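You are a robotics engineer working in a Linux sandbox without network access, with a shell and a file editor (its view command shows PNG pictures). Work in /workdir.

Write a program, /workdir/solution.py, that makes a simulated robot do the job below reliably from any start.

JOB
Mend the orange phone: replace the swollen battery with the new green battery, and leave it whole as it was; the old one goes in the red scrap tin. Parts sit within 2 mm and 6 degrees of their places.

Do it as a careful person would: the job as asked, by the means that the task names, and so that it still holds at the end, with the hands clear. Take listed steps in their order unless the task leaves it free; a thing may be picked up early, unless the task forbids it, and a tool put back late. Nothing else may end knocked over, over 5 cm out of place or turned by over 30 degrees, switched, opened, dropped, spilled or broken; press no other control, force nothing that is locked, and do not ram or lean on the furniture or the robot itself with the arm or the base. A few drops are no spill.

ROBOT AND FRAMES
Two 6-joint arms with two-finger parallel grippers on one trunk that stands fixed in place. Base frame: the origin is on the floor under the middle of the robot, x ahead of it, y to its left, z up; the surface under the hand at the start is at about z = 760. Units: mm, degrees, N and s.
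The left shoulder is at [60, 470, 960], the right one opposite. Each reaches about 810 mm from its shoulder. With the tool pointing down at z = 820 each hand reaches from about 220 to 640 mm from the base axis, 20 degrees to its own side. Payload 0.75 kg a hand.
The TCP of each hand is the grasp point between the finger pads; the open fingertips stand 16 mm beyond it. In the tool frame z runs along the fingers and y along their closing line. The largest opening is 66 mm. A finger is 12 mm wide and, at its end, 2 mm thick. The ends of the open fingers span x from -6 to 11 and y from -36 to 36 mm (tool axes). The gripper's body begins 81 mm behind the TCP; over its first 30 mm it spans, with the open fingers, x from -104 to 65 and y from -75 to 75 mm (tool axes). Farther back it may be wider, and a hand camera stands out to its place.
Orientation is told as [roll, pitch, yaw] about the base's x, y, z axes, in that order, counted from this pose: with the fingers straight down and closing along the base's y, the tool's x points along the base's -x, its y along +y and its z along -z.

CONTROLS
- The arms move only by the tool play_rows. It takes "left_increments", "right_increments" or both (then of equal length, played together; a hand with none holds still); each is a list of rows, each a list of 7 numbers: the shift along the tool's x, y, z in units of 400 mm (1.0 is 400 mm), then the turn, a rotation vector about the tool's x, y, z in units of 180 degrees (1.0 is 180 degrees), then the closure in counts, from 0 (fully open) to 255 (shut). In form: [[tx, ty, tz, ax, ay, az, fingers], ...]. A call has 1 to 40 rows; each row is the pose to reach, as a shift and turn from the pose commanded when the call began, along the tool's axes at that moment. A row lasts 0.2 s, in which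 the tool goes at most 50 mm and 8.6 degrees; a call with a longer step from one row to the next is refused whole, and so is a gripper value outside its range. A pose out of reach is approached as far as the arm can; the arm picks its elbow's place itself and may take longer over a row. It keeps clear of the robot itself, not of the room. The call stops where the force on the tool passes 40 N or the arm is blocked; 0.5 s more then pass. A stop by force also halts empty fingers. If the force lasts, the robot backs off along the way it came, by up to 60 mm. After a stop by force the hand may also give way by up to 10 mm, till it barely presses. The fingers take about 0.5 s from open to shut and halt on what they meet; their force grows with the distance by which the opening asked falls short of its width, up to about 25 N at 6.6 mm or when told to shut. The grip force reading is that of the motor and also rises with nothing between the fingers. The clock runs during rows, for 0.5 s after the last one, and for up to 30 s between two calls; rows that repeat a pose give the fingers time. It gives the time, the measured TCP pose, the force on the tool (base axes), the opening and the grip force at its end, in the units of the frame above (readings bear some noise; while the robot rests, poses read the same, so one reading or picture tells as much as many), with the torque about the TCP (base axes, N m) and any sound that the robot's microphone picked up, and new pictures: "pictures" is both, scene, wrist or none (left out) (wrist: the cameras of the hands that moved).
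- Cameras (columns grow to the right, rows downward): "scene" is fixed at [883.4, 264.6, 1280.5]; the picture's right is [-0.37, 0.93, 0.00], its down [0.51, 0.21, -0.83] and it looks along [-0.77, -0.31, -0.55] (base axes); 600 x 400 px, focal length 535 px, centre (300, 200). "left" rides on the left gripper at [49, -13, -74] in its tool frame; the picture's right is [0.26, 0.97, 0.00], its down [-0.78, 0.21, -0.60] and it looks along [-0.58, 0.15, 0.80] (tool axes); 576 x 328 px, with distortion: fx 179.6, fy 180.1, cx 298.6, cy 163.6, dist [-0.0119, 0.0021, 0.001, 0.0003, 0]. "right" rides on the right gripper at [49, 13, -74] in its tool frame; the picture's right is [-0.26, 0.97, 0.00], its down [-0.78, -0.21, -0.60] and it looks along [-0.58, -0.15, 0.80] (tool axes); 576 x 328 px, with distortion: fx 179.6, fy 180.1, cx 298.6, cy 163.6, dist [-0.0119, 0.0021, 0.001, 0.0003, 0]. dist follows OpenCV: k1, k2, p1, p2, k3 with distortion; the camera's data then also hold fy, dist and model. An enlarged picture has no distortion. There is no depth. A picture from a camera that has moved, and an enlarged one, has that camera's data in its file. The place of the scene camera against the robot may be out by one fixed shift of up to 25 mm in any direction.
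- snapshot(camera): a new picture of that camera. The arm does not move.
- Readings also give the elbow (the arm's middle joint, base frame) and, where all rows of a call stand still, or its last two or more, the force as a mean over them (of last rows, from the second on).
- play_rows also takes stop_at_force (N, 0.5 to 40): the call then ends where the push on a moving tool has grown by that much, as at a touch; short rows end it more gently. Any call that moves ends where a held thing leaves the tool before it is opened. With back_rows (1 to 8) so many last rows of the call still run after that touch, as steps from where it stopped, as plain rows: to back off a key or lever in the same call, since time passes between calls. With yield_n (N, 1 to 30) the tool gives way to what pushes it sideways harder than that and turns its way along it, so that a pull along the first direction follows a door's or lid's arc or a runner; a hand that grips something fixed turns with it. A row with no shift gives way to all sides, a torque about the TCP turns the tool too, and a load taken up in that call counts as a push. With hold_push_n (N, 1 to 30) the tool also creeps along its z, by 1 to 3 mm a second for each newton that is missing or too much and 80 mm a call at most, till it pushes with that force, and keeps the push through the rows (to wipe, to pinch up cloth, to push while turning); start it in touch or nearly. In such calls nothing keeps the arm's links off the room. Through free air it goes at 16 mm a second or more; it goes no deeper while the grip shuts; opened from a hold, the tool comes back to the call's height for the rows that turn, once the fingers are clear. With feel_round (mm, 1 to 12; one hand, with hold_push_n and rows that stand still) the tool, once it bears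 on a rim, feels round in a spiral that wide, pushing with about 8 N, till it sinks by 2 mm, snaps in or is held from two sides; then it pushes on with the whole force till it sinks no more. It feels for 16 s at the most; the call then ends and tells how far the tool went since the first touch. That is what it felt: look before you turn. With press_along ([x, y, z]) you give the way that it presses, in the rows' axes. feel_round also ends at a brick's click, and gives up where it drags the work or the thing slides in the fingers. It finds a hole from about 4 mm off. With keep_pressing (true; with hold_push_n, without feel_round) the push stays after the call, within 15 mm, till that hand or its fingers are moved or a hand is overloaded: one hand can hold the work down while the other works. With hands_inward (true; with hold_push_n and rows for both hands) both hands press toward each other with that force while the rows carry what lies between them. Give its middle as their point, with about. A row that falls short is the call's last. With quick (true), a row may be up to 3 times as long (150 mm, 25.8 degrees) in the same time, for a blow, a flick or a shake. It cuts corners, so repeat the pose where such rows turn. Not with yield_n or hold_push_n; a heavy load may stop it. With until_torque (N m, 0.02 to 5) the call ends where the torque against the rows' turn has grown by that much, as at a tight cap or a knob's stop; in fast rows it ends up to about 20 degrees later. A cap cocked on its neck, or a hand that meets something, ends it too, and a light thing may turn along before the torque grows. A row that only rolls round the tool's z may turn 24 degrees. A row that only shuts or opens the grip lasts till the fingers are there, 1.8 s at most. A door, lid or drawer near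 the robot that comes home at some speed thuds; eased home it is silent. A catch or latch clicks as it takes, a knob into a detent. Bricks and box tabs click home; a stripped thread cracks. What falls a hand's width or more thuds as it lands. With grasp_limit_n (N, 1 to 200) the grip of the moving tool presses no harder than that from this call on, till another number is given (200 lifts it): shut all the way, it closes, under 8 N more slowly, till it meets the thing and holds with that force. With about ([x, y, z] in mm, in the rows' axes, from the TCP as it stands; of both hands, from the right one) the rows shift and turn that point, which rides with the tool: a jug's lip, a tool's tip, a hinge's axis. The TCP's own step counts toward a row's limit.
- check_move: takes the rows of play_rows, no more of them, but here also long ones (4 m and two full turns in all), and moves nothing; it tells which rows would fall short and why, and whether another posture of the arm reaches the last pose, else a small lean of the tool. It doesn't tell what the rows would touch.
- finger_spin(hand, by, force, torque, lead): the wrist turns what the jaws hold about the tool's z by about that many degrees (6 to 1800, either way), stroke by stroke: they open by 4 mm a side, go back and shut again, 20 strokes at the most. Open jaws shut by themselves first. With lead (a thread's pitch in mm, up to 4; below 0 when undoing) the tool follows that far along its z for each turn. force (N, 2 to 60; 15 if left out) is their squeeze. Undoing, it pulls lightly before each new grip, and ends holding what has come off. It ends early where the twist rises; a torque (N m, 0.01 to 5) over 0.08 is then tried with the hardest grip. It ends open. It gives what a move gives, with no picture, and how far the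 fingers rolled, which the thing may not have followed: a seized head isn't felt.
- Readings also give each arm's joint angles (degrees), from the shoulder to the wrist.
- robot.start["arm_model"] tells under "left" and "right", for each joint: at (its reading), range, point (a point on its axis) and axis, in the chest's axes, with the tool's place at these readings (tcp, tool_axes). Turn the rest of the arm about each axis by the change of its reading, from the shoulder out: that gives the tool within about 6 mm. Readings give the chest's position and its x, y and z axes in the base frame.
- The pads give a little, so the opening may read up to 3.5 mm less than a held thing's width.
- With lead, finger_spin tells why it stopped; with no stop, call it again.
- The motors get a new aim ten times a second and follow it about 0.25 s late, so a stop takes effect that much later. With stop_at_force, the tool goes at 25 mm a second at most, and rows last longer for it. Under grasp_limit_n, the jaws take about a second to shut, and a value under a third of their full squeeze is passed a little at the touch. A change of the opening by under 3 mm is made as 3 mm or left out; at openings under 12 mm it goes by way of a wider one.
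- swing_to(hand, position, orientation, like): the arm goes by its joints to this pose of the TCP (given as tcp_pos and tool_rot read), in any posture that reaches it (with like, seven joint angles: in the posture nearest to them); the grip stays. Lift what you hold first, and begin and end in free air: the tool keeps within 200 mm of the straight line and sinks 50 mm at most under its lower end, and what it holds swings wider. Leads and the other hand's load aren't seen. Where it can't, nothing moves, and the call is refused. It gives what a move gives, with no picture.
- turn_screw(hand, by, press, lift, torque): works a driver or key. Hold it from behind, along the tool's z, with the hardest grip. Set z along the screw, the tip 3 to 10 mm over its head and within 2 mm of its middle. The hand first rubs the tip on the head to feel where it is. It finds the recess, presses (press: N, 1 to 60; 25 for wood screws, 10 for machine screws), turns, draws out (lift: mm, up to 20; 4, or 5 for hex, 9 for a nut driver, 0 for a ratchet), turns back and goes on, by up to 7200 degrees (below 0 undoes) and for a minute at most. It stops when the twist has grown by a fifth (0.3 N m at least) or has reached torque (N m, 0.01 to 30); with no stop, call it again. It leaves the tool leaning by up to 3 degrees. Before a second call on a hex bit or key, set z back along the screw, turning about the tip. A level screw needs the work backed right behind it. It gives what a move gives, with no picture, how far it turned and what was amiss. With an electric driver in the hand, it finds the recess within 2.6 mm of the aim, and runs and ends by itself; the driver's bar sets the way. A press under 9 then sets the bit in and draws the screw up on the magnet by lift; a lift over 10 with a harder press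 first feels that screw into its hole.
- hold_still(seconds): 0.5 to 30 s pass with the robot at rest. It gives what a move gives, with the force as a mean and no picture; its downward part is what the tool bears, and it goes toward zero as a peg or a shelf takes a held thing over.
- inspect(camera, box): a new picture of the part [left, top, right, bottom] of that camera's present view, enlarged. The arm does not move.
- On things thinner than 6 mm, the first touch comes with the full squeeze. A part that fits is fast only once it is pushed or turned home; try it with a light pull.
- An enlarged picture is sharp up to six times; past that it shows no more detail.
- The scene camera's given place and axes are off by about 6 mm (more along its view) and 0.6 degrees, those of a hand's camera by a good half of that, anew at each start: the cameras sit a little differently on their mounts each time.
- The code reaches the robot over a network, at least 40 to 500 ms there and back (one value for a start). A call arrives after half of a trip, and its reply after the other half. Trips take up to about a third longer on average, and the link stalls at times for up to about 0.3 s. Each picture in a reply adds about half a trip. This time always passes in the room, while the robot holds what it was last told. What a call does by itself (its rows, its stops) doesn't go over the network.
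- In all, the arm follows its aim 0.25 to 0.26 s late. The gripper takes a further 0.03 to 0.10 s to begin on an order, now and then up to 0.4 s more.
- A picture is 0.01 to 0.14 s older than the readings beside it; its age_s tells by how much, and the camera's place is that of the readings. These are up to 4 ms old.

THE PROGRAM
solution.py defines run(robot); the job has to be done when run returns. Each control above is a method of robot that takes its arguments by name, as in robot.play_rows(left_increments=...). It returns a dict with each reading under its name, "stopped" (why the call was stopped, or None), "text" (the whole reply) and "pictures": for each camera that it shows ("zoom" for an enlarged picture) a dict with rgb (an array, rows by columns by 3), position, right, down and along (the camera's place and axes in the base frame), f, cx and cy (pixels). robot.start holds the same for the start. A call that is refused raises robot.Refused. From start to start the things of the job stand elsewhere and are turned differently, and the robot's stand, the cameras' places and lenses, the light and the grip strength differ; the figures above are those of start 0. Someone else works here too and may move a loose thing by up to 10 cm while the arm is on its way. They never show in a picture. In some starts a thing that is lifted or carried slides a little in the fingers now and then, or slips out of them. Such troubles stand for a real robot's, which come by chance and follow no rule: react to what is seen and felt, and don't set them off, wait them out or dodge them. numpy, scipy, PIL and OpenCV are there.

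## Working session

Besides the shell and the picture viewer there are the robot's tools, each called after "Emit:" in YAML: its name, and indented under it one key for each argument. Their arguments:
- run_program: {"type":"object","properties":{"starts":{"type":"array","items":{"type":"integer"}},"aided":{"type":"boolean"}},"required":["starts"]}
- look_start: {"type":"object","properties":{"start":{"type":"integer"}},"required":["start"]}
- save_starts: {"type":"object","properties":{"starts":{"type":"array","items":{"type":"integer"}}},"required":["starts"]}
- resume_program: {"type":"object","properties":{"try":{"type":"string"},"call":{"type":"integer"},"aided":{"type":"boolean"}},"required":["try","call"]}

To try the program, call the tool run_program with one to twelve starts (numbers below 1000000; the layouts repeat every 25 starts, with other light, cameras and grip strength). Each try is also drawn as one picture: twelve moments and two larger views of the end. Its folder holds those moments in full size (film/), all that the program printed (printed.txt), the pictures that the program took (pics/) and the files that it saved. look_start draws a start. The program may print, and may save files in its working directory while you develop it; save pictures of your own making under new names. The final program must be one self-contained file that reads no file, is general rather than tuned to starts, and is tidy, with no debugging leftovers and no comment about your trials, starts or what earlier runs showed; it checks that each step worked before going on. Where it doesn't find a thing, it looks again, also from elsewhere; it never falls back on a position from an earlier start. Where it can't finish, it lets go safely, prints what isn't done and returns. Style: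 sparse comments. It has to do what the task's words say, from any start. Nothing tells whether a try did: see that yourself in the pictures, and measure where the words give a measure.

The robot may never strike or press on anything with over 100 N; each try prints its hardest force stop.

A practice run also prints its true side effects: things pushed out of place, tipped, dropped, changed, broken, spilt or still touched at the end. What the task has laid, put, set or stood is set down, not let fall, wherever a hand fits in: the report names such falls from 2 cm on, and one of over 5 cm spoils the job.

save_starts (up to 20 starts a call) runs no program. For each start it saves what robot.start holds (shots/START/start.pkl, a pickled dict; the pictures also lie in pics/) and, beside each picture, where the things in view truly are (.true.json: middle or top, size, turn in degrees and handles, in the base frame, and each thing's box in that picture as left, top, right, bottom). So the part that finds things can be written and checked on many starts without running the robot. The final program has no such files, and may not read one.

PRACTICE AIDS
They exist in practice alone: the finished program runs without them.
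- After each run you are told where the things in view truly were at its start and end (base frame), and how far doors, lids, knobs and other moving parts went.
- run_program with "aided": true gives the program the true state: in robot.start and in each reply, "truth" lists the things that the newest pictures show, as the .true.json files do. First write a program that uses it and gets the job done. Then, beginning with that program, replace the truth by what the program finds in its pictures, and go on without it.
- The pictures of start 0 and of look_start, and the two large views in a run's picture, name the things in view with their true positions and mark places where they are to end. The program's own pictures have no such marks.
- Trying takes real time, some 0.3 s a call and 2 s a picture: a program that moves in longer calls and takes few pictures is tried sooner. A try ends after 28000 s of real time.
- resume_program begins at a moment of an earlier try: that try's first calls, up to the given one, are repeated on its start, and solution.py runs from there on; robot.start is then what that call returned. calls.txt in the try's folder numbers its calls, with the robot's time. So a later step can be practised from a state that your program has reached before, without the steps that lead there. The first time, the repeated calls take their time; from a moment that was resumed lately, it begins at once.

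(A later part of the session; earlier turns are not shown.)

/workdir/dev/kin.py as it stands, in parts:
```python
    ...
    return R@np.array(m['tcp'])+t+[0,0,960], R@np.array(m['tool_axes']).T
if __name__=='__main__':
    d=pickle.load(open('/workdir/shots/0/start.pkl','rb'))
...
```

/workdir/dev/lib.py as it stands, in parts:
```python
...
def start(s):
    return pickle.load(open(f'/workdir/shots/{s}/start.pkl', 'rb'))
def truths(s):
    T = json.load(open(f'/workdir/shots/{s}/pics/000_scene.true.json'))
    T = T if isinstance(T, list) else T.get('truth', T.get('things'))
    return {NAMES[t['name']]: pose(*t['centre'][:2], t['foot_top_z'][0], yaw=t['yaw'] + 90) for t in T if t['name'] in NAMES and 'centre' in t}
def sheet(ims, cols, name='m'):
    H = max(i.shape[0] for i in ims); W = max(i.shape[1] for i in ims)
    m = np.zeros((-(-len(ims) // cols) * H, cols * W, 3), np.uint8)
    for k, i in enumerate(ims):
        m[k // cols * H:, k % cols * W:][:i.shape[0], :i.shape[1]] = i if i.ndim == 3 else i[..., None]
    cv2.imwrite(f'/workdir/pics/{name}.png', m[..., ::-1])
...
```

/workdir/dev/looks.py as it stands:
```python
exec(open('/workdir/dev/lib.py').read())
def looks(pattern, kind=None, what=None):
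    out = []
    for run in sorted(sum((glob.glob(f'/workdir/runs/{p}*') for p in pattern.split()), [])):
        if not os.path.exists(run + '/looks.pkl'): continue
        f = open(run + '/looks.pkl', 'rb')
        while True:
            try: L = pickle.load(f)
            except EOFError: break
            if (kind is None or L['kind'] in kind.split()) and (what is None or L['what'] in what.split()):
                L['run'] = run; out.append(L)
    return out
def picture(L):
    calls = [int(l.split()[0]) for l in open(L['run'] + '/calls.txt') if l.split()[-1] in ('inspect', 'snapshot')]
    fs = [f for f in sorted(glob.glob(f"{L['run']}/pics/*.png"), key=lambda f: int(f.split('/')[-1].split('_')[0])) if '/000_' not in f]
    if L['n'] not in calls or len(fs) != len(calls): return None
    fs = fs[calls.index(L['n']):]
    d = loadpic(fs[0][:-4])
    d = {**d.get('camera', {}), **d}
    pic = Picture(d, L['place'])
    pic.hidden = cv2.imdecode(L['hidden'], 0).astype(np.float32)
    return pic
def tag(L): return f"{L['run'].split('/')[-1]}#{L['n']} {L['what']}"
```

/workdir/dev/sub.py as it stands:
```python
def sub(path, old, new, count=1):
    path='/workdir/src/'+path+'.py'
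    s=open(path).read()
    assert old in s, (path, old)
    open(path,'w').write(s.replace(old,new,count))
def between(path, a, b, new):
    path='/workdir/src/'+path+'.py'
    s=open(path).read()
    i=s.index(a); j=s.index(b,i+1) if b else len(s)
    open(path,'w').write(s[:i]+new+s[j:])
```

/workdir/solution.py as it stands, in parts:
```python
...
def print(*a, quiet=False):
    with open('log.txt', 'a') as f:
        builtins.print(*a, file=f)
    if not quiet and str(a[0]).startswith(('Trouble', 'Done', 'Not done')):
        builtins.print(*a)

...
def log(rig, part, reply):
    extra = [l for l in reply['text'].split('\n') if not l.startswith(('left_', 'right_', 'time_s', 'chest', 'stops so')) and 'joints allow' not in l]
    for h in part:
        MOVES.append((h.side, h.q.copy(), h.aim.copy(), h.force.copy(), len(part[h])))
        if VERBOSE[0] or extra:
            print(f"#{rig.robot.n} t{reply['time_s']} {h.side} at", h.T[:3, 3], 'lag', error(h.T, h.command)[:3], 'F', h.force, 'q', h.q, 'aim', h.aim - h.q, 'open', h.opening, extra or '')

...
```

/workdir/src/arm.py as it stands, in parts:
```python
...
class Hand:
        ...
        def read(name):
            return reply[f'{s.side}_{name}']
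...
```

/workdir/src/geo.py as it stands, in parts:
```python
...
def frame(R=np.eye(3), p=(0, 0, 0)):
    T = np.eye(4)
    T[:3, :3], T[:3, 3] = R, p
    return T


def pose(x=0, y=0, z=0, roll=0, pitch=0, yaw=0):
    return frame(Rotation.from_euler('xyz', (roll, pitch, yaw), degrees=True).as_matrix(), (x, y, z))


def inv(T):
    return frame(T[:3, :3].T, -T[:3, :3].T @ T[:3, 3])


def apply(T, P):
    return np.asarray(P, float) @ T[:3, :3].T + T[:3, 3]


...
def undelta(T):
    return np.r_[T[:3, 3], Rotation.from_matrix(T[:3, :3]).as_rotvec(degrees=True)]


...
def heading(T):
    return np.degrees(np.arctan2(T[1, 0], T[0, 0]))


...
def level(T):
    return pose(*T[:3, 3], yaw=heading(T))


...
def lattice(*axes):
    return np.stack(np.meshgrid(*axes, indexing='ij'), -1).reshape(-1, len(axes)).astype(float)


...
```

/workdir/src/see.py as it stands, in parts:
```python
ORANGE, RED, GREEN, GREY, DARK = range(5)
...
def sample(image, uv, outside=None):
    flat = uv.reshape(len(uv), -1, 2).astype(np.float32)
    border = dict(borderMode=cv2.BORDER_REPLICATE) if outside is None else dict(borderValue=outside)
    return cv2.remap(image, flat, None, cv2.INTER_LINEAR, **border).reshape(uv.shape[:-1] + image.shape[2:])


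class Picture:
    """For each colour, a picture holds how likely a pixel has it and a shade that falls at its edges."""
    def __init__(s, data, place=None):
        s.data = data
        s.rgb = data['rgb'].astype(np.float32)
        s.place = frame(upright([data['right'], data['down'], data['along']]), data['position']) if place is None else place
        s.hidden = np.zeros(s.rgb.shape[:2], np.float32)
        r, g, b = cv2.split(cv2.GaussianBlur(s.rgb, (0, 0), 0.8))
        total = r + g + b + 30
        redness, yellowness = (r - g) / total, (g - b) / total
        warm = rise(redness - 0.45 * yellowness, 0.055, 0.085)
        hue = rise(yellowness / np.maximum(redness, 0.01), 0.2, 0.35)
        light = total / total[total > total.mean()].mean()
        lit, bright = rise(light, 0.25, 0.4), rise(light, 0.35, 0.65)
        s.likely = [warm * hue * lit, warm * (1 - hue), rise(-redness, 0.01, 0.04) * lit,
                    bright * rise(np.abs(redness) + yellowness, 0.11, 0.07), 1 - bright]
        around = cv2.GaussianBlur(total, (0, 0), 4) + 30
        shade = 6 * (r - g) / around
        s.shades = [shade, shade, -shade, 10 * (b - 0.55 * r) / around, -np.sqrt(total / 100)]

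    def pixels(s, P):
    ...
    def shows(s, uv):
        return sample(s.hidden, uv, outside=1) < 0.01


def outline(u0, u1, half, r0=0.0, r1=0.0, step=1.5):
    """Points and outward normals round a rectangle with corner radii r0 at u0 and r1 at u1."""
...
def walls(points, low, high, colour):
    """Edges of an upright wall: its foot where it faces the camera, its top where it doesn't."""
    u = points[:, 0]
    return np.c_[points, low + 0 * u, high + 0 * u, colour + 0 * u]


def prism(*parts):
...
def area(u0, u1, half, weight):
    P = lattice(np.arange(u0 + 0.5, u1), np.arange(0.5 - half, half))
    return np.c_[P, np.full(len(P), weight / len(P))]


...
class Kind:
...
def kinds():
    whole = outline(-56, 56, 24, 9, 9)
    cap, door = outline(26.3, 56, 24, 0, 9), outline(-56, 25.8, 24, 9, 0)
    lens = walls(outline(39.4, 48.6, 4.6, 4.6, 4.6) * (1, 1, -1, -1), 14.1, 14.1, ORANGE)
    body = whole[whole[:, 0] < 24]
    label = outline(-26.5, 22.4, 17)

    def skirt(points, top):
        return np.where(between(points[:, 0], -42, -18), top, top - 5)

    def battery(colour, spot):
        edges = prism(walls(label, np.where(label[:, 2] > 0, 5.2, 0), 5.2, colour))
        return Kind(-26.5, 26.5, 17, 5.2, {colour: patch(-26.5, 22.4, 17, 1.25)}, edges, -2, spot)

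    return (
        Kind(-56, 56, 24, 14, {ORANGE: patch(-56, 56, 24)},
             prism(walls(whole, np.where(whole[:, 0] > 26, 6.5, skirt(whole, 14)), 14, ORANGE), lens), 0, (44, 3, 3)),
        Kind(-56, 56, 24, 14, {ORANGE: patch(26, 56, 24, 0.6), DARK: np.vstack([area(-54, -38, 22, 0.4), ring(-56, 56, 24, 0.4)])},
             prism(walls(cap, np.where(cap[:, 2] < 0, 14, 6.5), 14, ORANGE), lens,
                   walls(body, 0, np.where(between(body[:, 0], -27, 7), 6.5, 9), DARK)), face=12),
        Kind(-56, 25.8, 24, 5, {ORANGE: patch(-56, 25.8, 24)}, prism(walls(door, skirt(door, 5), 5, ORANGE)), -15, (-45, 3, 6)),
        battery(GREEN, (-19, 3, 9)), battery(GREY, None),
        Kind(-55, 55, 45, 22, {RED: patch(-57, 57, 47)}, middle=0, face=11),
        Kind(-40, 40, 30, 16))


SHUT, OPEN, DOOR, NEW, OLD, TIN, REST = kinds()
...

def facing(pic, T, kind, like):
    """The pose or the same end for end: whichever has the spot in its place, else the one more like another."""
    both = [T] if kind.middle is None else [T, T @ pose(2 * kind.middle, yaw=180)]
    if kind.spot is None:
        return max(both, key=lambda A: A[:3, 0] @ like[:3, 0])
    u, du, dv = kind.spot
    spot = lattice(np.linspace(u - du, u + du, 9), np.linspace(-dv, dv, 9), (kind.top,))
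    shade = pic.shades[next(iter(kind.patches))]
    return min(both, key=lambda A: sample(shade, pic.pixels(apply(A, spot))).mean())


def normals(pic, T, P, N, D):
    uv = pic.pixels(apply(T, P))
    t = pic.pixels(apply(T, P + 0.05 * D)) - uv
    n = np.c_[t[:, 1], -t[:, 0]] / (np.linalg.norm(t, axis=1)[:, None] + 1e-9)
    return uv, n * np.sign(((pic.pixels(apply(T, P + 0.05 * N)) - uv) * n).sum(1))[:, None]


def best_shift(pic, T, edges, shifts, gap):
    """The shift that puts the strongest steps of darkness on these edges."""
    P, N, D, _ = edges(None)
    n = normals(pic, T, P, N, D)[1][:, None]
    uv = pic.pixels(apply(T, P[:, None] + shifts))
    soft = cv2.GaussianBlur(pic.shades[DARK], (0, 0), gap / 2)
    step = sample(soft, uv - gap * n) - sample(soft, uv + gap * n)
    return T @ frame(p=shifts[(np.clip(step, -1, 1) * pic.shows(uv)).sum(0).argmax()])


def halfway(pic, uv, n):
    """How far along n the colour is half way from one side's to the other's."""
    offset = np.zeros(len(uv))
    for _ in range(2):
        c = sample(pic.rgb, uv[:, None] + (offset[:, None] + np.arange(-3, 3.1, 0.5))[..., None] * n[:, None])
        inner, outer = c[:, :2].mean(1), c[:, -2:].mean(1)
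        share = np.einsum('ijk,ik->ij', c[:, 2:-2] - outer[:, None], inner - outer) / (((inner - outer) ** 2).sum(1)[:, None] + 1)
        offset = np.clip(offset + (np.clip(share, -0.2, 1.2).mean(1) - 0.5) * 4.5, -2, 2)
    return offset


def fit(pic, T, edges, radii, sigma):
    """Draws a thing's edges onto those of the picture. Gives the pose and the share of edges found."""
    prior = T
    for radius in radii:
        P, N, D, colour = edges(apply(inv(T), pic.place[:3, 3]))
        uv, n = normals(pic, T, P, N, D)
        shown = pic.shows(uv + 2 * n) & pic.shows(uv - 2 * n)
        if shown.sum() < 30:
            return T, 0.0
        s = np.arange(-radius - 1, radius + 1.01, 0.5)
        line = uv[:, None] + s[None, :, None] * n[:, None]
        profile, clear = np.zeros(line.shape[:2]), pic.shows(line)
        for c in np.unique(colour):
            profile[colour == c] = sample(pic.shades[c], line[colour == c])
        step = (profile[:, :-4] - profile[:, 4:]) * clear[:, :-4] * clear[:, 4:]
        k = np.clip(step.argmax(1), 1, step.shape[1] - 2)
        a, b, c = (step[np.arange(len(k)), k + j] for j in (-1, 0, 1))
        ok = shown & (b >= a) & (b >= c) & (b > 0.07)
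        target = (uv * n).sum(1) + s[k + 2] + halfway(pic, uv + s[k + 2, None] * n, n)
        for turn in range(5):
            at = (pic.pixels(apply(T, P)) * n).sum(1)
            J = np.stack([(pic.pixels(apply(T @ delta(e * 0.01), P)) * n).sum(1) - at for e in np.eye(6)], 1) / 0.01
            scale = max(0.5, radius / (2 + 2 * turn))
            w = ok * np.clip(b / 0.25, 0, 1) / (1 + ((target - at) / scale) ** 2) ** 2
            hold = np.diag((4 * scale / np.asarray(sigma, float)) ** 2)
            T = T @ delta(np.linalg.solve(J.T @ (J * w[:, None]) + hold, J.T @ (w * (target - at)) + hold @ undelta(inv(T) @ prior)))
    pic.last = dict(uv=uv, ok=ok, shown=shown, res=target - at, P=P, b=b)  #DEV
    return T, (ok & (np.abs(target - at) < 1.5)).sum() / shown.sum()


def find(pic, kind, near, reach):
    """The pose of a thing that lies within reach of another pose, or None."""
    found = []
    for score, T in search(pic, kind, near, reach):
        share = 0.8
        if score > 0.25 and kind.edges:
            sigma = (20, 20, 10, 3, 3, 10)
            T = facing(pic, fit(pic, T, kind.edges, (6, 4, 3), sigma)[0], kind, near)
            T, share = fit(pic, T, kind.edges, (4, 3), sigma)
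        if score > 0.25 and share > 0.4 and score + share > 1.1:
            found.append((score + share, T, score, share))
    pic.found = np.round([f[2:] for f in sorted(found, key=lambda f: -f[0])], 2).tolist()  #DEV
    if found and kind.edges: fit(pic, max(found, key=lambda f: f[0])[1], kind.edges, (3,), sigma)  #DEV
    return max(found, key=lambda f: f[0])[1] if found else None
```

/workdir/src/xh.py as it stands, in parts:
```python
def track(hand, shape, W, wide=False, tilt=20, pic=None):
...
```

View /workdir/pics/m.png

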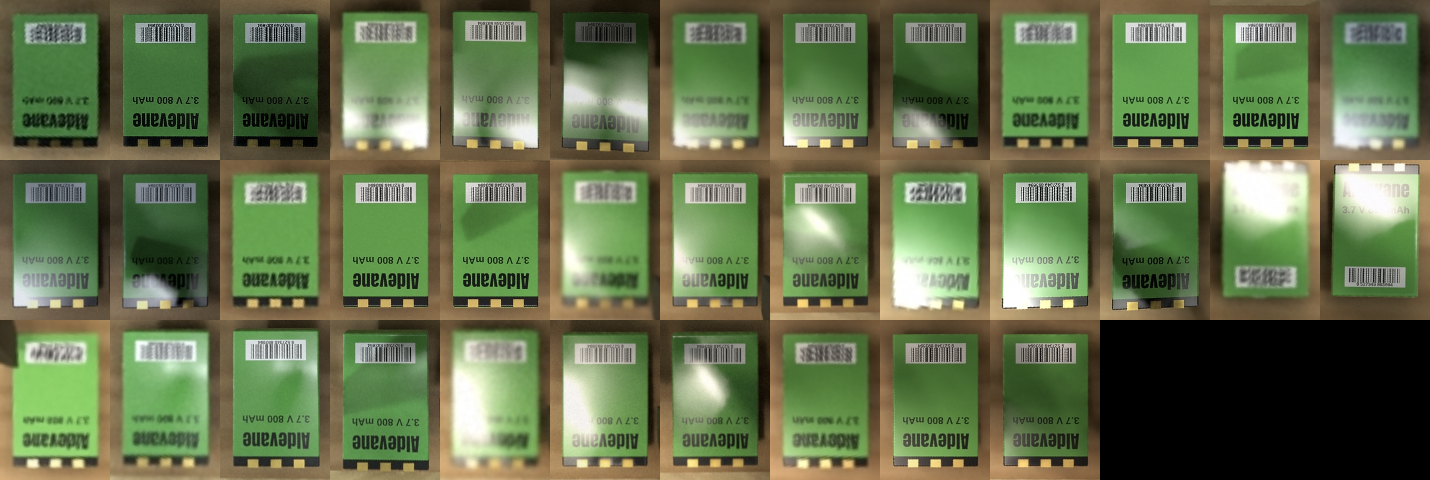

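```bash
cd /workdir && cat > /tmp/b.py <<'E'
exec(open('/workdir/dev/looks.py').read())
def cues(pic,T):
    def at(u,v,du,dv): 
        P=lattice(np.linspace(u-du,u+du,7),np.linspace(v-dv,v+dv,7),(5.2,))
        return np.log(sample(pic.rgb,pic.pixels(apply(T,P))[None])[0].mean(0)+15)
    pads=np.mean([at(24.5,v,1,1.2) for v in (-9,0,9)],0)-np.mean([at(24.5,v,1,1.2) for v in (-13.5,-4.5,4.5,13.5)],0)
    code=at(-19.5,0,3,10); ring=np.mean([at(-12.5,0,1,10),at(-19.5,14.7,3,.6),at(-19.5,-14.7,3,.6),at(-25.2,0,.3,10)],0)
    d=code-ring
    return np.array([pads[0], d[2]-d[1], d[2], code[2]-code[1]])
rows={}
for L in looks('035 036 037','NEW','zoom wide scene'):
    if L['T'] is None or 'new' not in L['truth']: continue
    pic=picture(L)
    T=L['T']; true=L['truth']['new']['yaw']+90
    flip=abs((heading(T)-true+180)%360-180)>90
    if flip: T=T@pose(-4,yaw=180); print('flip',tag(L))
    rows.setdefault(L['what'],[]).append(cues(pic,T)-cues(pic,T@pose(-4,yaw=180)))
for k in range(45):
    pic=Picture(start(k)['pictures']['scene']); T=find(pic,NEW,pose(420,60,776),330)
    if abs((heading(T)-heading(truths(k)['new'])+180)%360-180)>90: T=T@pose(-4,yaw=180); print('flip',k)
    rows.setdefault('start',[]).append(cues(pic,T)-cues(pic,T@pose(-4,yaw=180)))
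np.set_printoptions(precision=2)
for w,r in rows.items():
    r=np.array(r); r=np.c_[r,r[:,0]+r[:,1]+r[:,2]]
    print(w,len(r)); print(np.percentile(r,[0,3,10,50],axis=0))
for L in looks('035 036 037','SHUT OPEN DOOR','wide scene'):
    key='door' if L['kind']=='DOOR' else 'phone'
    if L['T'] is not None and key in L['truth'] and abs((heading(L['T'])-L['truth'][key]['yaw']-90+180)%360-180)>90: print('flip',L['kind'],tag(L))
E
python3 /tmp/b.py
```

```text
Traceback (most recent call last):
  File "/tmp/b.py", line 17, in <module>
    rows.setdefault(L['what'],[]).append(cues(pic,T)-cues(pic,T@pose(-4,yaw=180)))
                                         ~~~~^^^^^^^
  File "/tmp/b.py", line 6, in cues
    pads=np.mean([at(24.5,v,1,1.2) for v in (-9,0,9)],0)-np.mean([at(24.5,v,1,1.2) for v in (-13.5,-4.5,4.5,13.5)],0)
                  ~~^^^^^^^^^^^^^^
  File "/tmp/b.py", line 5, in at
    return np.log(sample(pic.rgb,pic.pixels(apply(T,P))[None])[0].mean(0)+15)
                         ^^^^^^^
AttributeError: 'NoneType' object has no attribute 'rgb'
```

```bash
cd /workdir && sed -i 's/^    pic=picture(L)$/    pic=picture(L)\n    if pic is None: continue/' /tmp/b.py && python3 /tmp/b.py
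```

```text
flip 037_start6#149 wide
flip 037_start6#150 zoom
flip 037_start6#161 wide
flip 037_start6#162 zoom
flip 037_start6#178 wide
flip 037_start6#179 zoom
flip 037_start6#191 wide
flip 037_start6#192 zoom
flip 037_start6#208 wide
flip 037_start6#209 zoom
flip 037_start6#221 wide
flip 037_start6#222 zoom
flip 037_start6#238 wide
flip 037_start6#239 zoom
flip 037_start7#78 scene
scene 86
[[-0.11  0.14  0.3   0.17  0.34]
 [ 0.05  0.16  0.37  0.18  0.59]
 [ 0.19  0.2   0.4   0.26  0.96]
 [ 0.89  0.34  0.72  0.41  2.05]]
wide 51
[[ 0.12  0.08  0.23 -0.05  0.9 ]
 [ 0.13  0.16  0.3  -0.02  0.93]
 [ 0.27  0.23  0.36  0.01  1.  ]
 [ 0.7   0.42  0.54  0.24  1.56]]
zoom 125
[[-1.34  0.1  -0.11 -0.11 -0.58]
 [-0.38  0.14  0.04 -0.07  0.02]
 [ 0.1   0.18  0.29  0.04  0.89]
 [ 1.06  0.42  0.62  0.31  2.06]]
start 45
[[-0.36  0.02  0.06  0.13 -0.24]
 [-0.05  0.06  0.12  0.15  0.1 ]
 [ 0.2   0.15  0.34  0.22  0.78]
 [ 0.83  0.37  0.68  0.39  1.86]]
flip DOOR 037_start16#259 wide
flip DOOR 037_start6#92 wide
flip DOOR 037_start6#95 scene
flip DOOR 037_start6#147 scene
flip DOOR 037_start6#159 scene
flip DOOR 037_start6#176 scene
flip DOOR 037_start6#189 scene
flip DOOR 037_start6#206 scene
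flip DOOR 037_start6#219 scene
flip DOOR 037_start6#236 scene
```

```bash
cd /workdir && cat > /tmp/a.py <<'E'
exec(open('/workdir/dev/looks.py').read())
Ls=[L for L in looks('035 036 037','DOOR','wide scene') if L['T'] is not None]
print(len(Ls))
ims=[];last=None;c=0
for L in Ls:
    c=c+1 if L['run']==last else 0; last=L['run']
    if c>3 and L['n']!=259: continue
    pic=picture(L)
    if pic is None: continue
    P=lattice(np.arange(-62,32,.6),np.arange(-30,30,.6),(5.,)).reshape(157,100,3)
    ims.append(sample(pic.rgb,pic.pixels(apply(L['T'],P))).astype(np.uint8))
    cv2.putText(ims[-1],L['run'].split('t')[-1]+'#'+str(L['n'])+L['what'][0],(2,12),0,.4,(255,255,255))
sheet(ims,14)
E
python3 /tmp/a.py
```

```text
93
```

View /workdir/pics/m.png

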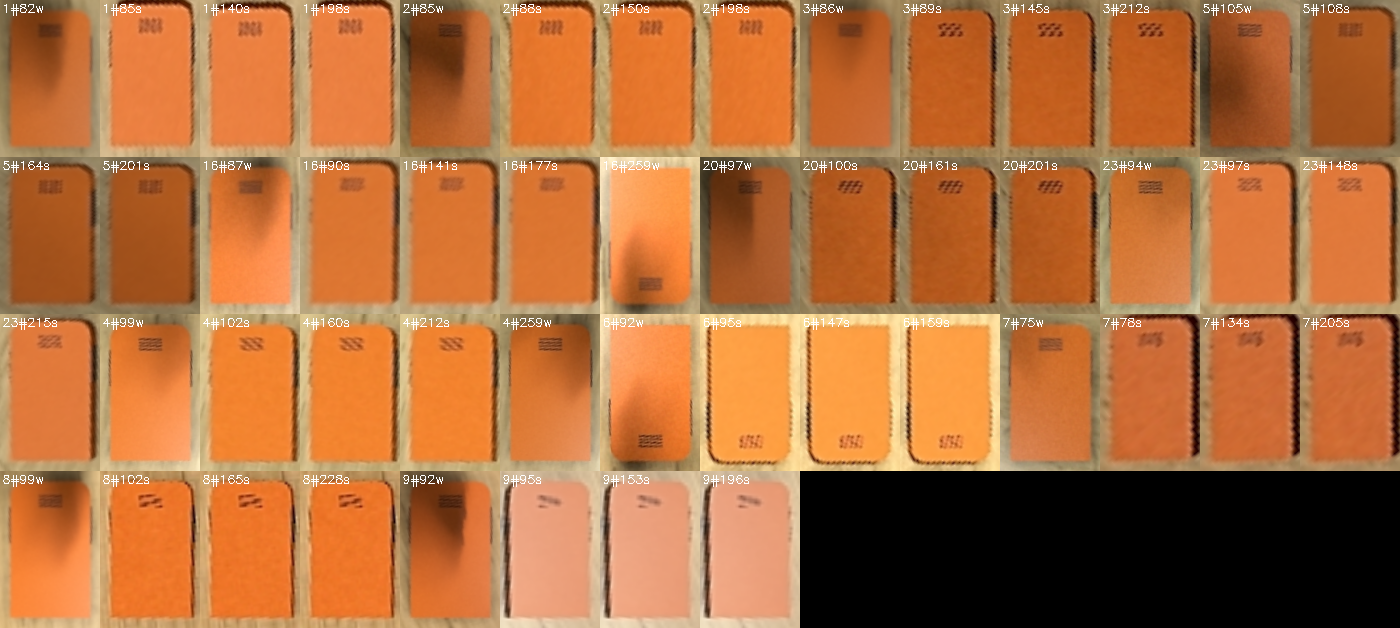

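```bash
cd /workdir && cat > /tmp/b.py <<'E'
exec(open('/workdir/dev/looks.py').read())
SP={'NEW':(-23,-16,10),'DOOR':(-48,-42,6),'SHUT':(41,47,3)}
def cues(pic,T,name):
    kind=globals()[name]; u0,u1,h=SP[name]
    inner=area(u0,u1,h,1)[:,:2]; outer=np.vstack([outline(u0-d,u1+d,h+d,step=1)[:,:2] for d in (3,)])
    def at(P):
        c=np.log(sample(pic.rgb,pic.pixels(apply(T,np.c_[P,np.full(len(P),kind.top)]))[None])[0]+15)
        return np.array([(c[:,2]-c[:,:2].max(1)).mean(), -c[:,:2].max(1).mean()])
    return at(inner)-at(outer)
rows={}
KEY={'NEW':'new','DOOR':'door','SHUT':'phone'}
for L in looks('035 036 037','NEW DOOR SHUT','zoom wide scene'):
    name=L['kind']; key=KEY[name]
    if L['T'] is None or key not in L['truth'] or (L['what']=='zoom' and name!='NEW'): continue
    pic=picture(L)
    if pic is None: continue
    T=L['T']; true=L['truth'][key]['yaw']+90; F=pose(2*globals()[name].middle,yaw=180)
    if abs((heading(T)-true+180)%360-180)>90: T=T@F
    c=cues(pic,T,name)-cues(pic,T@F,name)
    if c[0]<0.03: print(name,tag(L),c.round(2).tolist())
    rows.setdefault(name+L['what'],[]).append(c)
for k in range(45):
  for name,z in (('NEW',776),('SHUT',760)):
    kind=globals()[name]; F=pose(2*kind.middle,yaw=180)
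    pic=Picture(start(k)['pictures']['scene']); T=find(pic,kind,pose(420,60,z),330)
    if abs((heading(T)-heading(truths(k)[KEY[name]])+180)%360-180)>90: T=T@F
    rows.setdefault(name+'start',[]).append(cues(pic,T,name)-cues(pic,T@F,name))
np.set_printoptions(precision=2)
for w,r in sorted(rows.items()):
    r=np.array(r); r=np.c_[r,r[:,0]+r[:,1]*.5]
    print(w,len(r),np.percentile(r,[0,3,10,50],axis=0).T.round(2).tolist())
E
python3 /tmp/b.py
```

```text
DOOR 037_start6#147 scene [0.009999999776482582, 0.12999999523162842]
DOOR 037_start6#159 scene [0.029999999329447746, 0.12999999523162842]
DOOR 037_start6#176 scene [0.019999999552965164, 0.12999999523162842]
DOOR 037_start6#189 scene [0.029999999329447746, 0.12999999523162842]
DOOR 037_start6#206 scene [0.019999999552965164, 0.12999999523162842]
DOOR 037_start6#219 scene [0.029999999329447746, 0.12999999523162842]
DOOR 037_start6#236 scene [0.019999999552965164, 0.12999999523162842]
DOOR 037_start7#205 scene [0.029999999329447746, 0.12999999523162842]
DOOR 037_start9#95 scene [0.019999999552965164, 0.1599999964237213]
DOOR 037_start9#153 scene [0.019999999552965164, 0.1599999964237213]
DOOR 037_start9#196 scene [0.019999999552965164, 0.1599999964237213]
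DOOR 037_start9#224 scene [0.009999999776482582, 0.15000000596046448]
DOORscene 58 [[0.01, 0.01, 0.02, 0.08], [0.09, 0.12, 0.13, 0.18], [0.08, 0.08, 0.09, 0.19]]
DOORwide 33 [[0.21, 0.23, 0.25, 0.29], [0.15, 0.18, 0.23, 0.26], [0.36, 0.37, 0.39, 0.42]]
NEWscene 86 [[0.07, 0.13, 0.19, 0.34], [-0.33, -0.28, -0.27, -0.21], [0.07, 0.1, 0.11, 0.22]]
NEWstart 45 [[0.04, 0.06, 0.14, 0.34], [-0.41, -0.38, -0.28, -0.18], [0.0, 0.02, 0.09, 0.22]]
NEWwide 51 [[0.11, 0.14, 0.25, 0.43], [-0.35, -0.31, -0.27, -0.08], [0.03, 0.06, 0.2, 0.36]]
NEWzoom 125 [[0.14, 0.18, 0.27, 0.41], [-0.76, -0.59, -0.48, -0.24], [-0.03, 0.05, 0.11, 0.28]]
SHUTscene 59 [[0.21, 0.23, 0.36, 0.57], [0.2, 0.2, 0.25, 0.51], [0.34, 0.39, 0.55, 0.87]]
SHUTstart 45 [[0.13, 0.28, 0.38, 0.56], [0.1, 0.18, 0.2, 0.53], [0.45, 0.46, 0.51, 0.83]]
SHUTwide 79 [[0.25, 0.32, 0.43, 0.62], [-0.38, -0.11, 0.27, 0.69], [0.23, 0.37, 0.51, 0.96]]
```

```bash
cd /workdir && cat > /tmp/c.py <<'E'
exec(open('/workdir/dev/looks.py').read())
from multiprocessing import Pool
cv2.setNumThreads(1)
def prism2(E, r):
    def edges(eye):
        out = ((eye[:2] - E[:, :2]) * E[:, 2:4]).sum(1); up = eye[2] - E[:, 5]
        h = np.hypot(out, up)
        N = np.c_[E[:, 2:4], np.zeros(len(E))]
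        z = np.where(out > 0, E[:, 4] + r, E[:, 5] - r) - r * out / h
        return np.c_[E[:, :2], z] + N * (r * (up / h - 1))[:, None], N, np.cross(N, (0, 0, 1.0)), E[:, 6].astype(int)
    return edges
data=[]
for L in looks('036 037','NEW','zoom held'):
    if L['T'] is None or abs((heading(L['T'])-L['truth']['new']['yaw']-90+180)%360-180)>90 or 'start6' in L['run'] and L['n']>175: continue
    pic=picture(L)
    if pic: data.append((L,pic))
data=data[::3]
print(len(data))
def test(p):
    r,half,u0,u1,top,low=p
    label=outline(u0,u1,half)
    E=walls(label,np.where(label[:,2]>0,top,low),top,GREEN); ed=prism2(E,r*(label[:,2]<=0))
    out=[]
    for L,pic in data:
        T=level(L['T']) if L['what']=='zoom' else L['T']
        T,sh=fit(pic,T,ed,(10,6,3,2),(50,50,50,15,15,20))
        l=pic.last; ok=l['ok']
        out.append((sh,np.mean(np.minimum(np.abs(l['res'][ok]),2)),*Rotation.from_matrix(T[:3,:3]).as_euler('xyz',degrees=True)[:2]))
    out=np.array(out)
    return p,out[:,:2].mean(0).round(3).tolist(),np.abs(out[:,2:]).mean(0).round(2).tolist()
import itertools
ps=eval(sys.argv[1])
with Pool(2) as P:
    for x in P.map(test,ps): print(*x)
E
python3 /tmp/c.py "[(r,17,-26.5,22.4,5.2,0) for r in (0,.5,1,1.5,2,2.5)]+[(1,h,-26.5,22.4,5.2,0) for h in (16.7,17.3)]+[(1,17,-26.5,u,5.2,0) for u in (22,22.8)]+[(1,17,-26.5,22.4,t,0) for t in (4.6,5.8)]"
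```

```text
62
(0, 17, -26.5, 22.4, 5.2, 0) [0.881, 0.293] [1.24, 1.32]
(0.5, 17, -26.5, 22.4, 5.2, 0) [0.887, 0.296] [1.22, 1.3]
(1, 17, -26.5, 22.4, 5.2, 0) [0.884, 0.298] [1.12, 1.38]
(1.5, 17, -26.5, 22.4, 5.2, 0) [0.875, 0.314] [1.1, 1.53]
(2, 17, -26.5, 22.4, 5.2, 0) [0.872, 0.318] [1.06, 1.68]
(2.5, 17, -26.5, 22.4, 5.2, 0) [0.867, 0.324] [1.11, 1.86]
(1, 16.7, -26.5, 22.4, 5.2, 0) [0.845, 0.329] [1.37, 2.5]
(1, 17.3, -26.5, 22.4, 5.2, 0) [0.87, 0.345] [1.77, 1.8]
(1, 17, -26.5, 22, 5.2, 0) [0.884, 0.303] [1.37, 1.32]
(1, 17, -26.5, 22.8, 5.2, 0) [0.875, 0.32] [1.09, 1.73]
(1, 17, -26.5, 22.4, 4.6, 0) [0.886, 0.303] [1.15, 1.42]
(1, 17, -26.5, 22.4, 5.8, 0) [0.883, 0.297] [1.08, 1.38]
```

```bash
cd /workdir && cat > /tmp/d.py <<'E'
exec(open('/workdir/dev/looks.py').read())
def overlay(pic,text):
    im=pic.rgb.astype(np.uint8).copy(); L=pic.last
    for p, o, sh, r in zip(L['uv'], L['ok'], L['shown'], L['res']):
        c = (0, 0, 255) if not sh else (255, 0, 255) if not o else (0, 255, 0) if abs(r) < 0.6 else (255, 255, 0) if abs(r) < 1.5 else (255, 0, 0)
        cv2.circle(im, tuple(int(x) for x in np.clip(p + 0.5, -9999, 9999)), 1, c, -1)
    x=int(np.clip(L['uv'][:,0].mean()-180,0,216)); im=im[:,x:x+360].copy()
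    cv2.putText(im,text,(2,12),0,.45,(255,255,255)); return im
if __name__=='__main__':
  res=[]
  for L in looks('036 037','NEW','zoom held'):
    if L['T'] is None or abs((heading(L['T'])-L['truth']['new']['yaw']-90+180)%360-180)>90 or 'start6' in L['run'] and L['n']>175: continue
    pic=picture(L)
    if not pic: continue
    T,sh=fit(pic,level(L['T']) if L['what']=='zoom' else L['T'],NEW.edges,(10,6,3,2),(50,50,50,2,2,20))
    res.append((sh,overlay(pic,f'{tag(L)[4:]} {sh:.2f}')))
  res.sort(key=lambda r:r[0]); print(np.percentile([r[0] for r in res],[0,5,25,50]).round(2).tolist())
  sheet([r[1] for r in res[:24:2]],4)
E
python3 /tmp/d.py
```

```text
[0.36, 0.62, 0.81, 0.89]
```

View /workdir/pics/m.png

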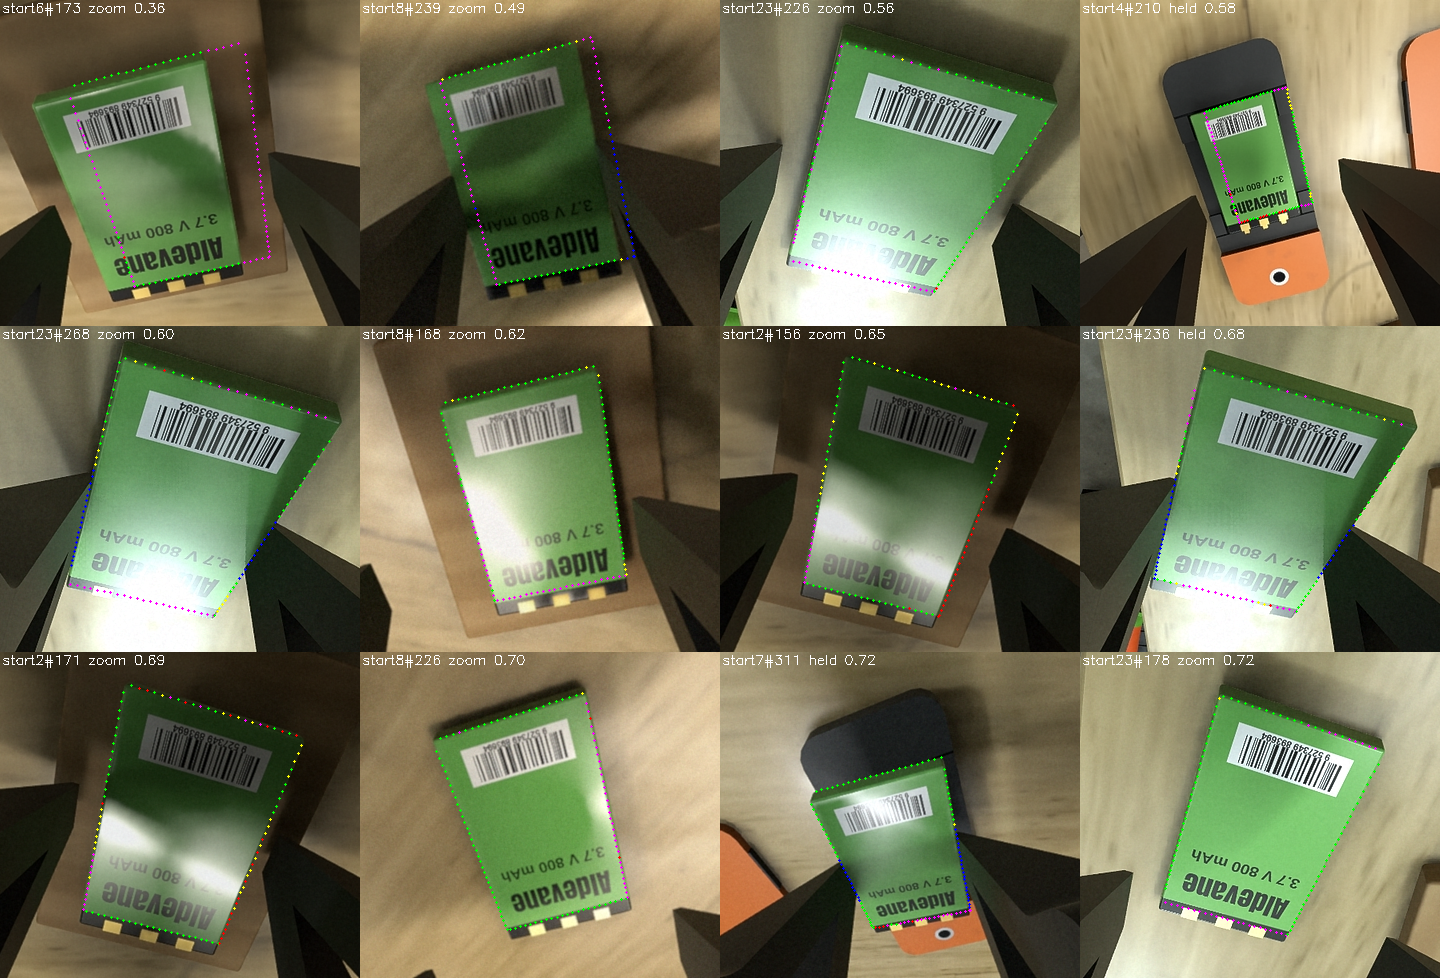

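```bash
cd /workdir && cat > /tmp/e.py <<'E'
exec(open('/workdir/dev/looks.py').read())
acc=[]
for L in looks('036 037','NEW','zoom'):
    if L['T'] is None or L['share']<0.97 or abs((heading(L['T'])-L['truth']['new']['yaw']-90+180)%360-180)>90: continue
    pic=picture(L)
    if not pic: continue
    P=lattice(np.arange(-30,30,.1),np.arange(-20,20,.1),(5.2,)).reshape(600,400,3)
    acc.append(sample(pic.rgb,pic.pixels(apply(L['T'],P))))
m=np.median(acc,0); print(len(acc))
pale=np.log((m[...,2]+15)/(m[...,1]+15))
def cross(p,x0):
    mid=(p.min()+p.max())/2; i=np.flatnonzero(np.diff(np.sign(p-mid))); return (x0+i*.1+.05).round(2).tolist()
print('u',cross(pale[45:200,100:300].mean(1),-25.5)); print('v',cross(pale[75:140,45:355].mean(0),-15.5))
print('end',cross(m[490:560,140:170,1].mean(1),19)); print('pads',cross(m[535:555,40:360,0].mean(0),-16))
sheet([m.astype(np.uint8)],1)
E
python3 /tmp/e.py
```

```text
33
u [-23.25, -14.85]
v [-12.05, 12.25]
end [22.35]
pads [-11.05, -6.95, -2.05, 2.15, 7.05, 11.25]
```

```bash
cd /workdir && cp -r src src_v037 && python3 - <<'E'
exec(open('/workdir/dev/sub.py').read())
sub('see',"""        s.shades = [shade, shade, -shade, 10""","""        s.paleness = np.log((b + 15) / (np.maximum(r, g) + 15))
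        s.shades = [shade, shade, -6 * redness, 10""")
sub('see',"""    label = outline(-26.5, 22.4, 17)
""","""    label = outline(-26.5, 22.4, 17)
    sticker = walls(outline(-23.25, -14.85, 12.15) * (1, 1, -1, -1), 5.2, 5.2, GREEN)
""")
sub('see',"""    def battery(colour, spot):
        edges = prism(walls(label, np.where(label[:, 2] > 0, 5.2, 0), 5.2, colour))
""","""    def battery(colour, spot, *marks):
        edges = prism(walls(label, np.where(label[:, 2] > 0, 5.2, 0), 5.2, colour), *marks)
""")
sub('see',"0, (44, 3, 3))","0, (41, 47, 3))")
sub('see',"-15, (-45, 3, 6))","-15, (-48, -42, 6))")
sub('see',"battery(GREEN, (-19, 3, 9)),","battery(GREEN, (-23, -16, 10), sticker),")
between('see','def facing(','def normals(','''def facing(pic, T, kind, like):
    """The pose or the same end for end: whichever has the pale spot in its place, else the one more like another."""
    def evidence(A):
        def paleness(points):
            return sample(pic.paleness, pic.pixels(apply(A, np.c_[points[:, :2], np.full(len(points), kind.top)]))).mean()

        likeness = 0.015 * A[:3, 0] @ like[:3, 0]
        if kind.spot is None:
            return likeness
        return likeness + paleness(area(*kind.spot, 1)) - paleness(outline(*np.add(kind.spot, (-3, 3, 3))))

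    return T if kind.middle is None else max(T, T @ pose(2 * kind.middle, yaw=180), key=evidence)


''')
between('see','def best_shift(','def halfway(','''def shades_at(pic, colour, uv, blur=0):
    out = np.zeros(uv.shape[:-1])
    for c in np.unique(colour):
        shade = cv2.GaussianBlur(pic.shades[c], (0, 0), blur) if blur else pic.shades[c]
        out[colour == c] = sample(shade, uv[colour == c])
    return out


def best_shift(pic, T, edges, shifts, gap):
    """The pose shifted so that the strongest steps of colour fall on its edges."""
    P, N, D, colour = edges(apply(inv(T), pic.place[:3, 3]))
    n = gap * normals(pic, T, P, N, D)[1][:, None]
    uv = pic.pixels(apply(T, P[:, None] + shifts))
    step = shades_at(pic, colour, uv - n, gap / 2) - shades_at(pic, colour, uv + n, gap / 2)
    return T @ frame(p=shifts[(np.clip(step, -0.7, 0.7) * pic.shows(uv - n) * pic.shows(uv + n)).sum(0).argmax()])


''')
sub('see',"""        profile, clear = np.zeros(line.shape[:2]), pic.shows(line)
        for c in np.unique(colour):
            profile[colour == c] = sample(pic.shades[c], line[colour == c])
""","""        profile, clear = shades_at(pic, colour, line), pic.shows(line)
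""")
sub('see','''def find(pic''','''def track(pic, T, kind, tilt):
    """Fits a thing that lies within a centimetre of a pose."""
    sigma, span = (50, 50, 50, tilt, tilt, 20), np.arange(-10, 10.1)
    best = fit(pic, T, kind.edges, (10, 6, 3, 2), sigma)
    if best[1] < 0.9:
        shifted = fit(pic, best_shift(pic, T, kind.edges, lattice(span, span, (0,)), 4), kind.edges, (8, 5, 3, 2), sigma)
        best = max(best, shifted, key=lambda result: result[1])
        fit(pic, best[0], kind.edges, (2,), sigma)  #DEV
    return best


def find(pic''')
E
cat > /tmp/f.py <<'E'
exec(open('/tmp/d.py').read().split("if __name__")[0])
from multiprocessing import Pool
cv2.setNumThreads(1)
def one(L):
    pic=picture(L)
    if not pic: return None
    kind=globals()[L['kind']]; tilt=10 if L['what']=='held' else 1
    T0=level(L['T']) if L['what']=='zoom' and L['kind'] in ('NEW','OLD') else L['T']
    T,sh=track(pic,T0,kind,tilt); im=overlay(pic,f'{tag(L)[4:]} {sh:.2f}')
    rng=np.random.default_rng(L['n'])
    T2,sh2=track(pic,T@pose(*rng.uniform(-7,7,2),rng.uniform(-2,2),yaw=rng.uniform(-2,2)),kind,tilt)
    return L['kind'],tag(L),sh,sh2,np.abs(undelta(inv(T)@T2)),np.abs(undelta(inv(T)@L['T'])),im if sh<0.8 else None
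Ls=[L for L in looks('036 037',sys.argv[1],'zoom held') if L['T'] is not None and not ('start6' in L['run'] and L['n']>147)][::int(sys.argv[2])]
with Pool(2) as P: R=[r for r in P.map(one,Ls) if r]
for k in sys.argv[1].split():
    r=[x for x in R if x[0]==k]
    d=np.array([x[4] for x in r]); 
    print(k,len(r),'share',np.percentile([x[2] for x in r],[0,5,25,50]).round(2).tolist(),'repeat 50/90/99',np.percentile(d,[50,90,99],axis=0).round(1).tolist())
    for x in r:
        if x[4][:3].max()>1.5: print('   ',x[1],round(x[2],2),round(x[3],2),x[4])
R.sort(key=lambda r:r[2]); sheet([r[6] for r in R[:12] if r[6] is not None],4)
E
time python3 /tmp/f.py NEW 1
```

```text
NEW 179 share [0.55, 0.63, 0.71, 0.79] repeat 50/90/99 [[0.0, 0.0, 0.0, 0.1, 0.1, 0.0], [0.1, 0.0, 0.1, 0.2, 0.3, 0.1], [0.3, 0.2, 0.4, 0.7, 0.6, 0.4]]
real	0m6.769s
user	0m12.601s
sys	0m0.273s
```

View /workdir/pics/m.png

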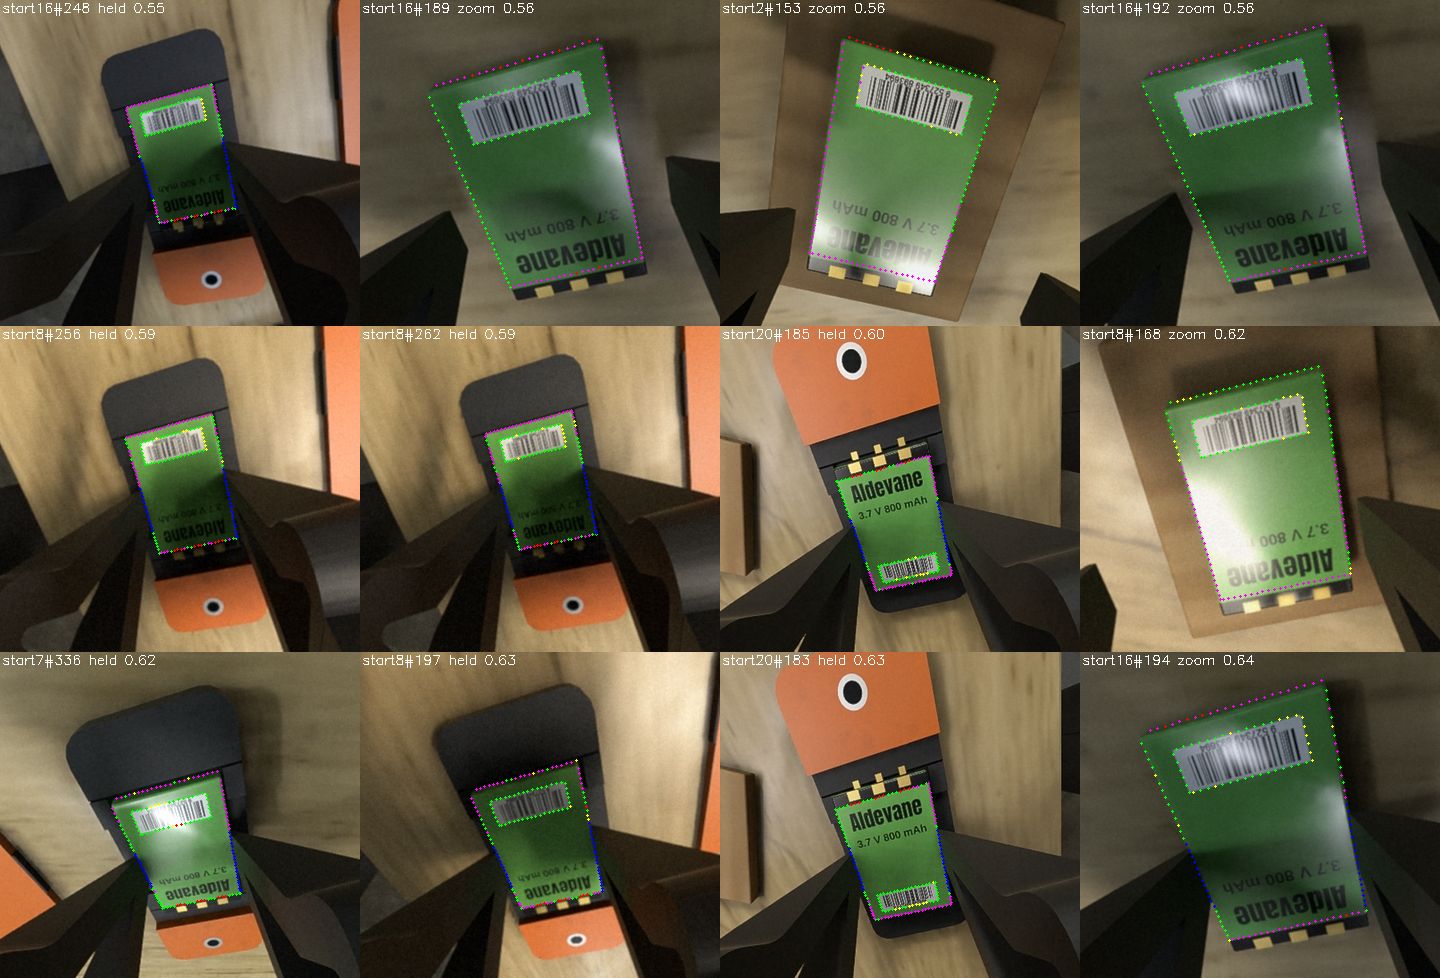

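```bash
cd /workdir && for v in "around" "(around + total) * 2" "np.maximum(total, 0.8 * around)" "(total + 80)"; do cp src/see.py /tmp/see_keep.py; python3 - "$v" <<'E'
import sys
exec(open('/workdir/dev/sub.py').read())
sub('see',"-6 * redness, 10","6 * (g - r) / "+sys.argv[1]+", 10")
E
echo "== $v"; python3 /tmp/f.py NEW 1; cp pics/m.png "pics/v_$(echo $v | cut -c1-4 | tr -dc a-z).png"; cp /tmp/see_keep.py src/see.py; done; ls pics/v_*
```

```text
== around
NEW 179 share [0.58, 0.73, 0.85, 0.92] repeat 50/90/99 [[0.0, 0.0, 0.0, 0.1, 0.1, 0.0], [0.1, 0.0, 0.1, 0.3, 0.3, 0.1], [0.3, 0.1, 0.4, 0.5, 0.5, 0.1]]
== (around + total) * 2
NEW 179 share [0.57, 0.71, 0.83, 0.9] repeat 50/90/99 [[0.0, 0.0, 0.0, 0.1, 0.1, 0.0], [0.1, 0.0, 0.1, 0.2, 0.3, 0.1], [0.4, 0.2, 0.8, 0.9, 0.8, 0.9]]
== np.maximum(total, 0.8 * around)
NEW 179 share [0.56, 0.71, 0.83, 0.9] repeat 50/90/99 [[0.0, 0.0, 0.0, 0.0, 0.1, 0.0], [0.1, 0.0, 0.1, 0.2, 0.3, 0.1], [0.4, 0.2, 0.6, 0.5, 0.8, 0.6]]
== (total + 80)
NEW 179 share [0.57, 0.66, 0.79, 0.86] repeat 50/90/99 [[0.0, 0.0, 0.0, 0.1, 0.1, 0.0], [0.1, 0.0, 0.1, 0.2, 0.3, 0.1], [0.2, 0.2, 0.6, 1.2, 1.3, 0.6]]
pics/v_aro.png
pics/v_arou.png
pics/v_npm.png
pics/v_tot.png
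```

```bash
cd /workdir && python3 - <<'E'
exec(open('/workdir/dev/sub.py').read())
sub('see',"-6 * redness, 10","-shade, 10")
E
python3 /tmp/f.py "SHUT OPEN DOOR OLD" 2; python3 /tmp/f.py NEW 1
```

```text
SHUT 126 share [0.84, 0.89, 0.93, 0.96] repeat 50/90/99 [[0.0, 0.0, 0.0, 0.0, 0.0, 0.0], [0.0, 0.0, 0.0, 0.1, 0.0, 0.0], [0.2, 0.0, 0.1, 0.1, 0.2, 0.0]]
OPEN 124 share [0.79, 0.85, 0.91, 1.0] repeat 50/90/99 [[0.0, 0.0, 0.0, 0.0, 0.0, 0.0], [0.0, 0.0, 0.1, 0.1, 0.1, 0.0], [0.4, 0.2, 0.8, 0.1, 0.2, 0.2]]
DOOR 72 share [0.42, 0.73, 0.91, 0.97] repeat 50/90/99 [[0.0, 0.0, 0.0, 0.0, 0.0, 0.0], [0.0, 0.0, 0.0, 0.0, 0.0, 0.0], [0.0, 0.0, 0.1, 0.1, 0.0, 0.0]]
OLD 45 share [0.77, 0.83, 0.99, 1.0] repeat 50/90/99 [[0.0, 0.0, 0.0, 0.1, 0.1, 0.0], [0.0, 0.0, 0.1, 0.2, 0.2, 0.0], [0.0, 3.6, 0.3, 0.2, 0.4, 0.1]]
    036_start2#104 zoom 1.0 0.6 [0.  6.4 0.1 0.  0.  0.1]
NEW 179 share [0.58, 0.73, 0.85, 0.92] repeat 50/90/99 [[0.0, 0.0, 0.0, 0.1, 0.1, 0.0], [0.1, 0.0, 0.1, 0.3, 0.3, 0.1], [0.3, 0.1, 0.4, 0.5, 0.5, 0.1]]
```

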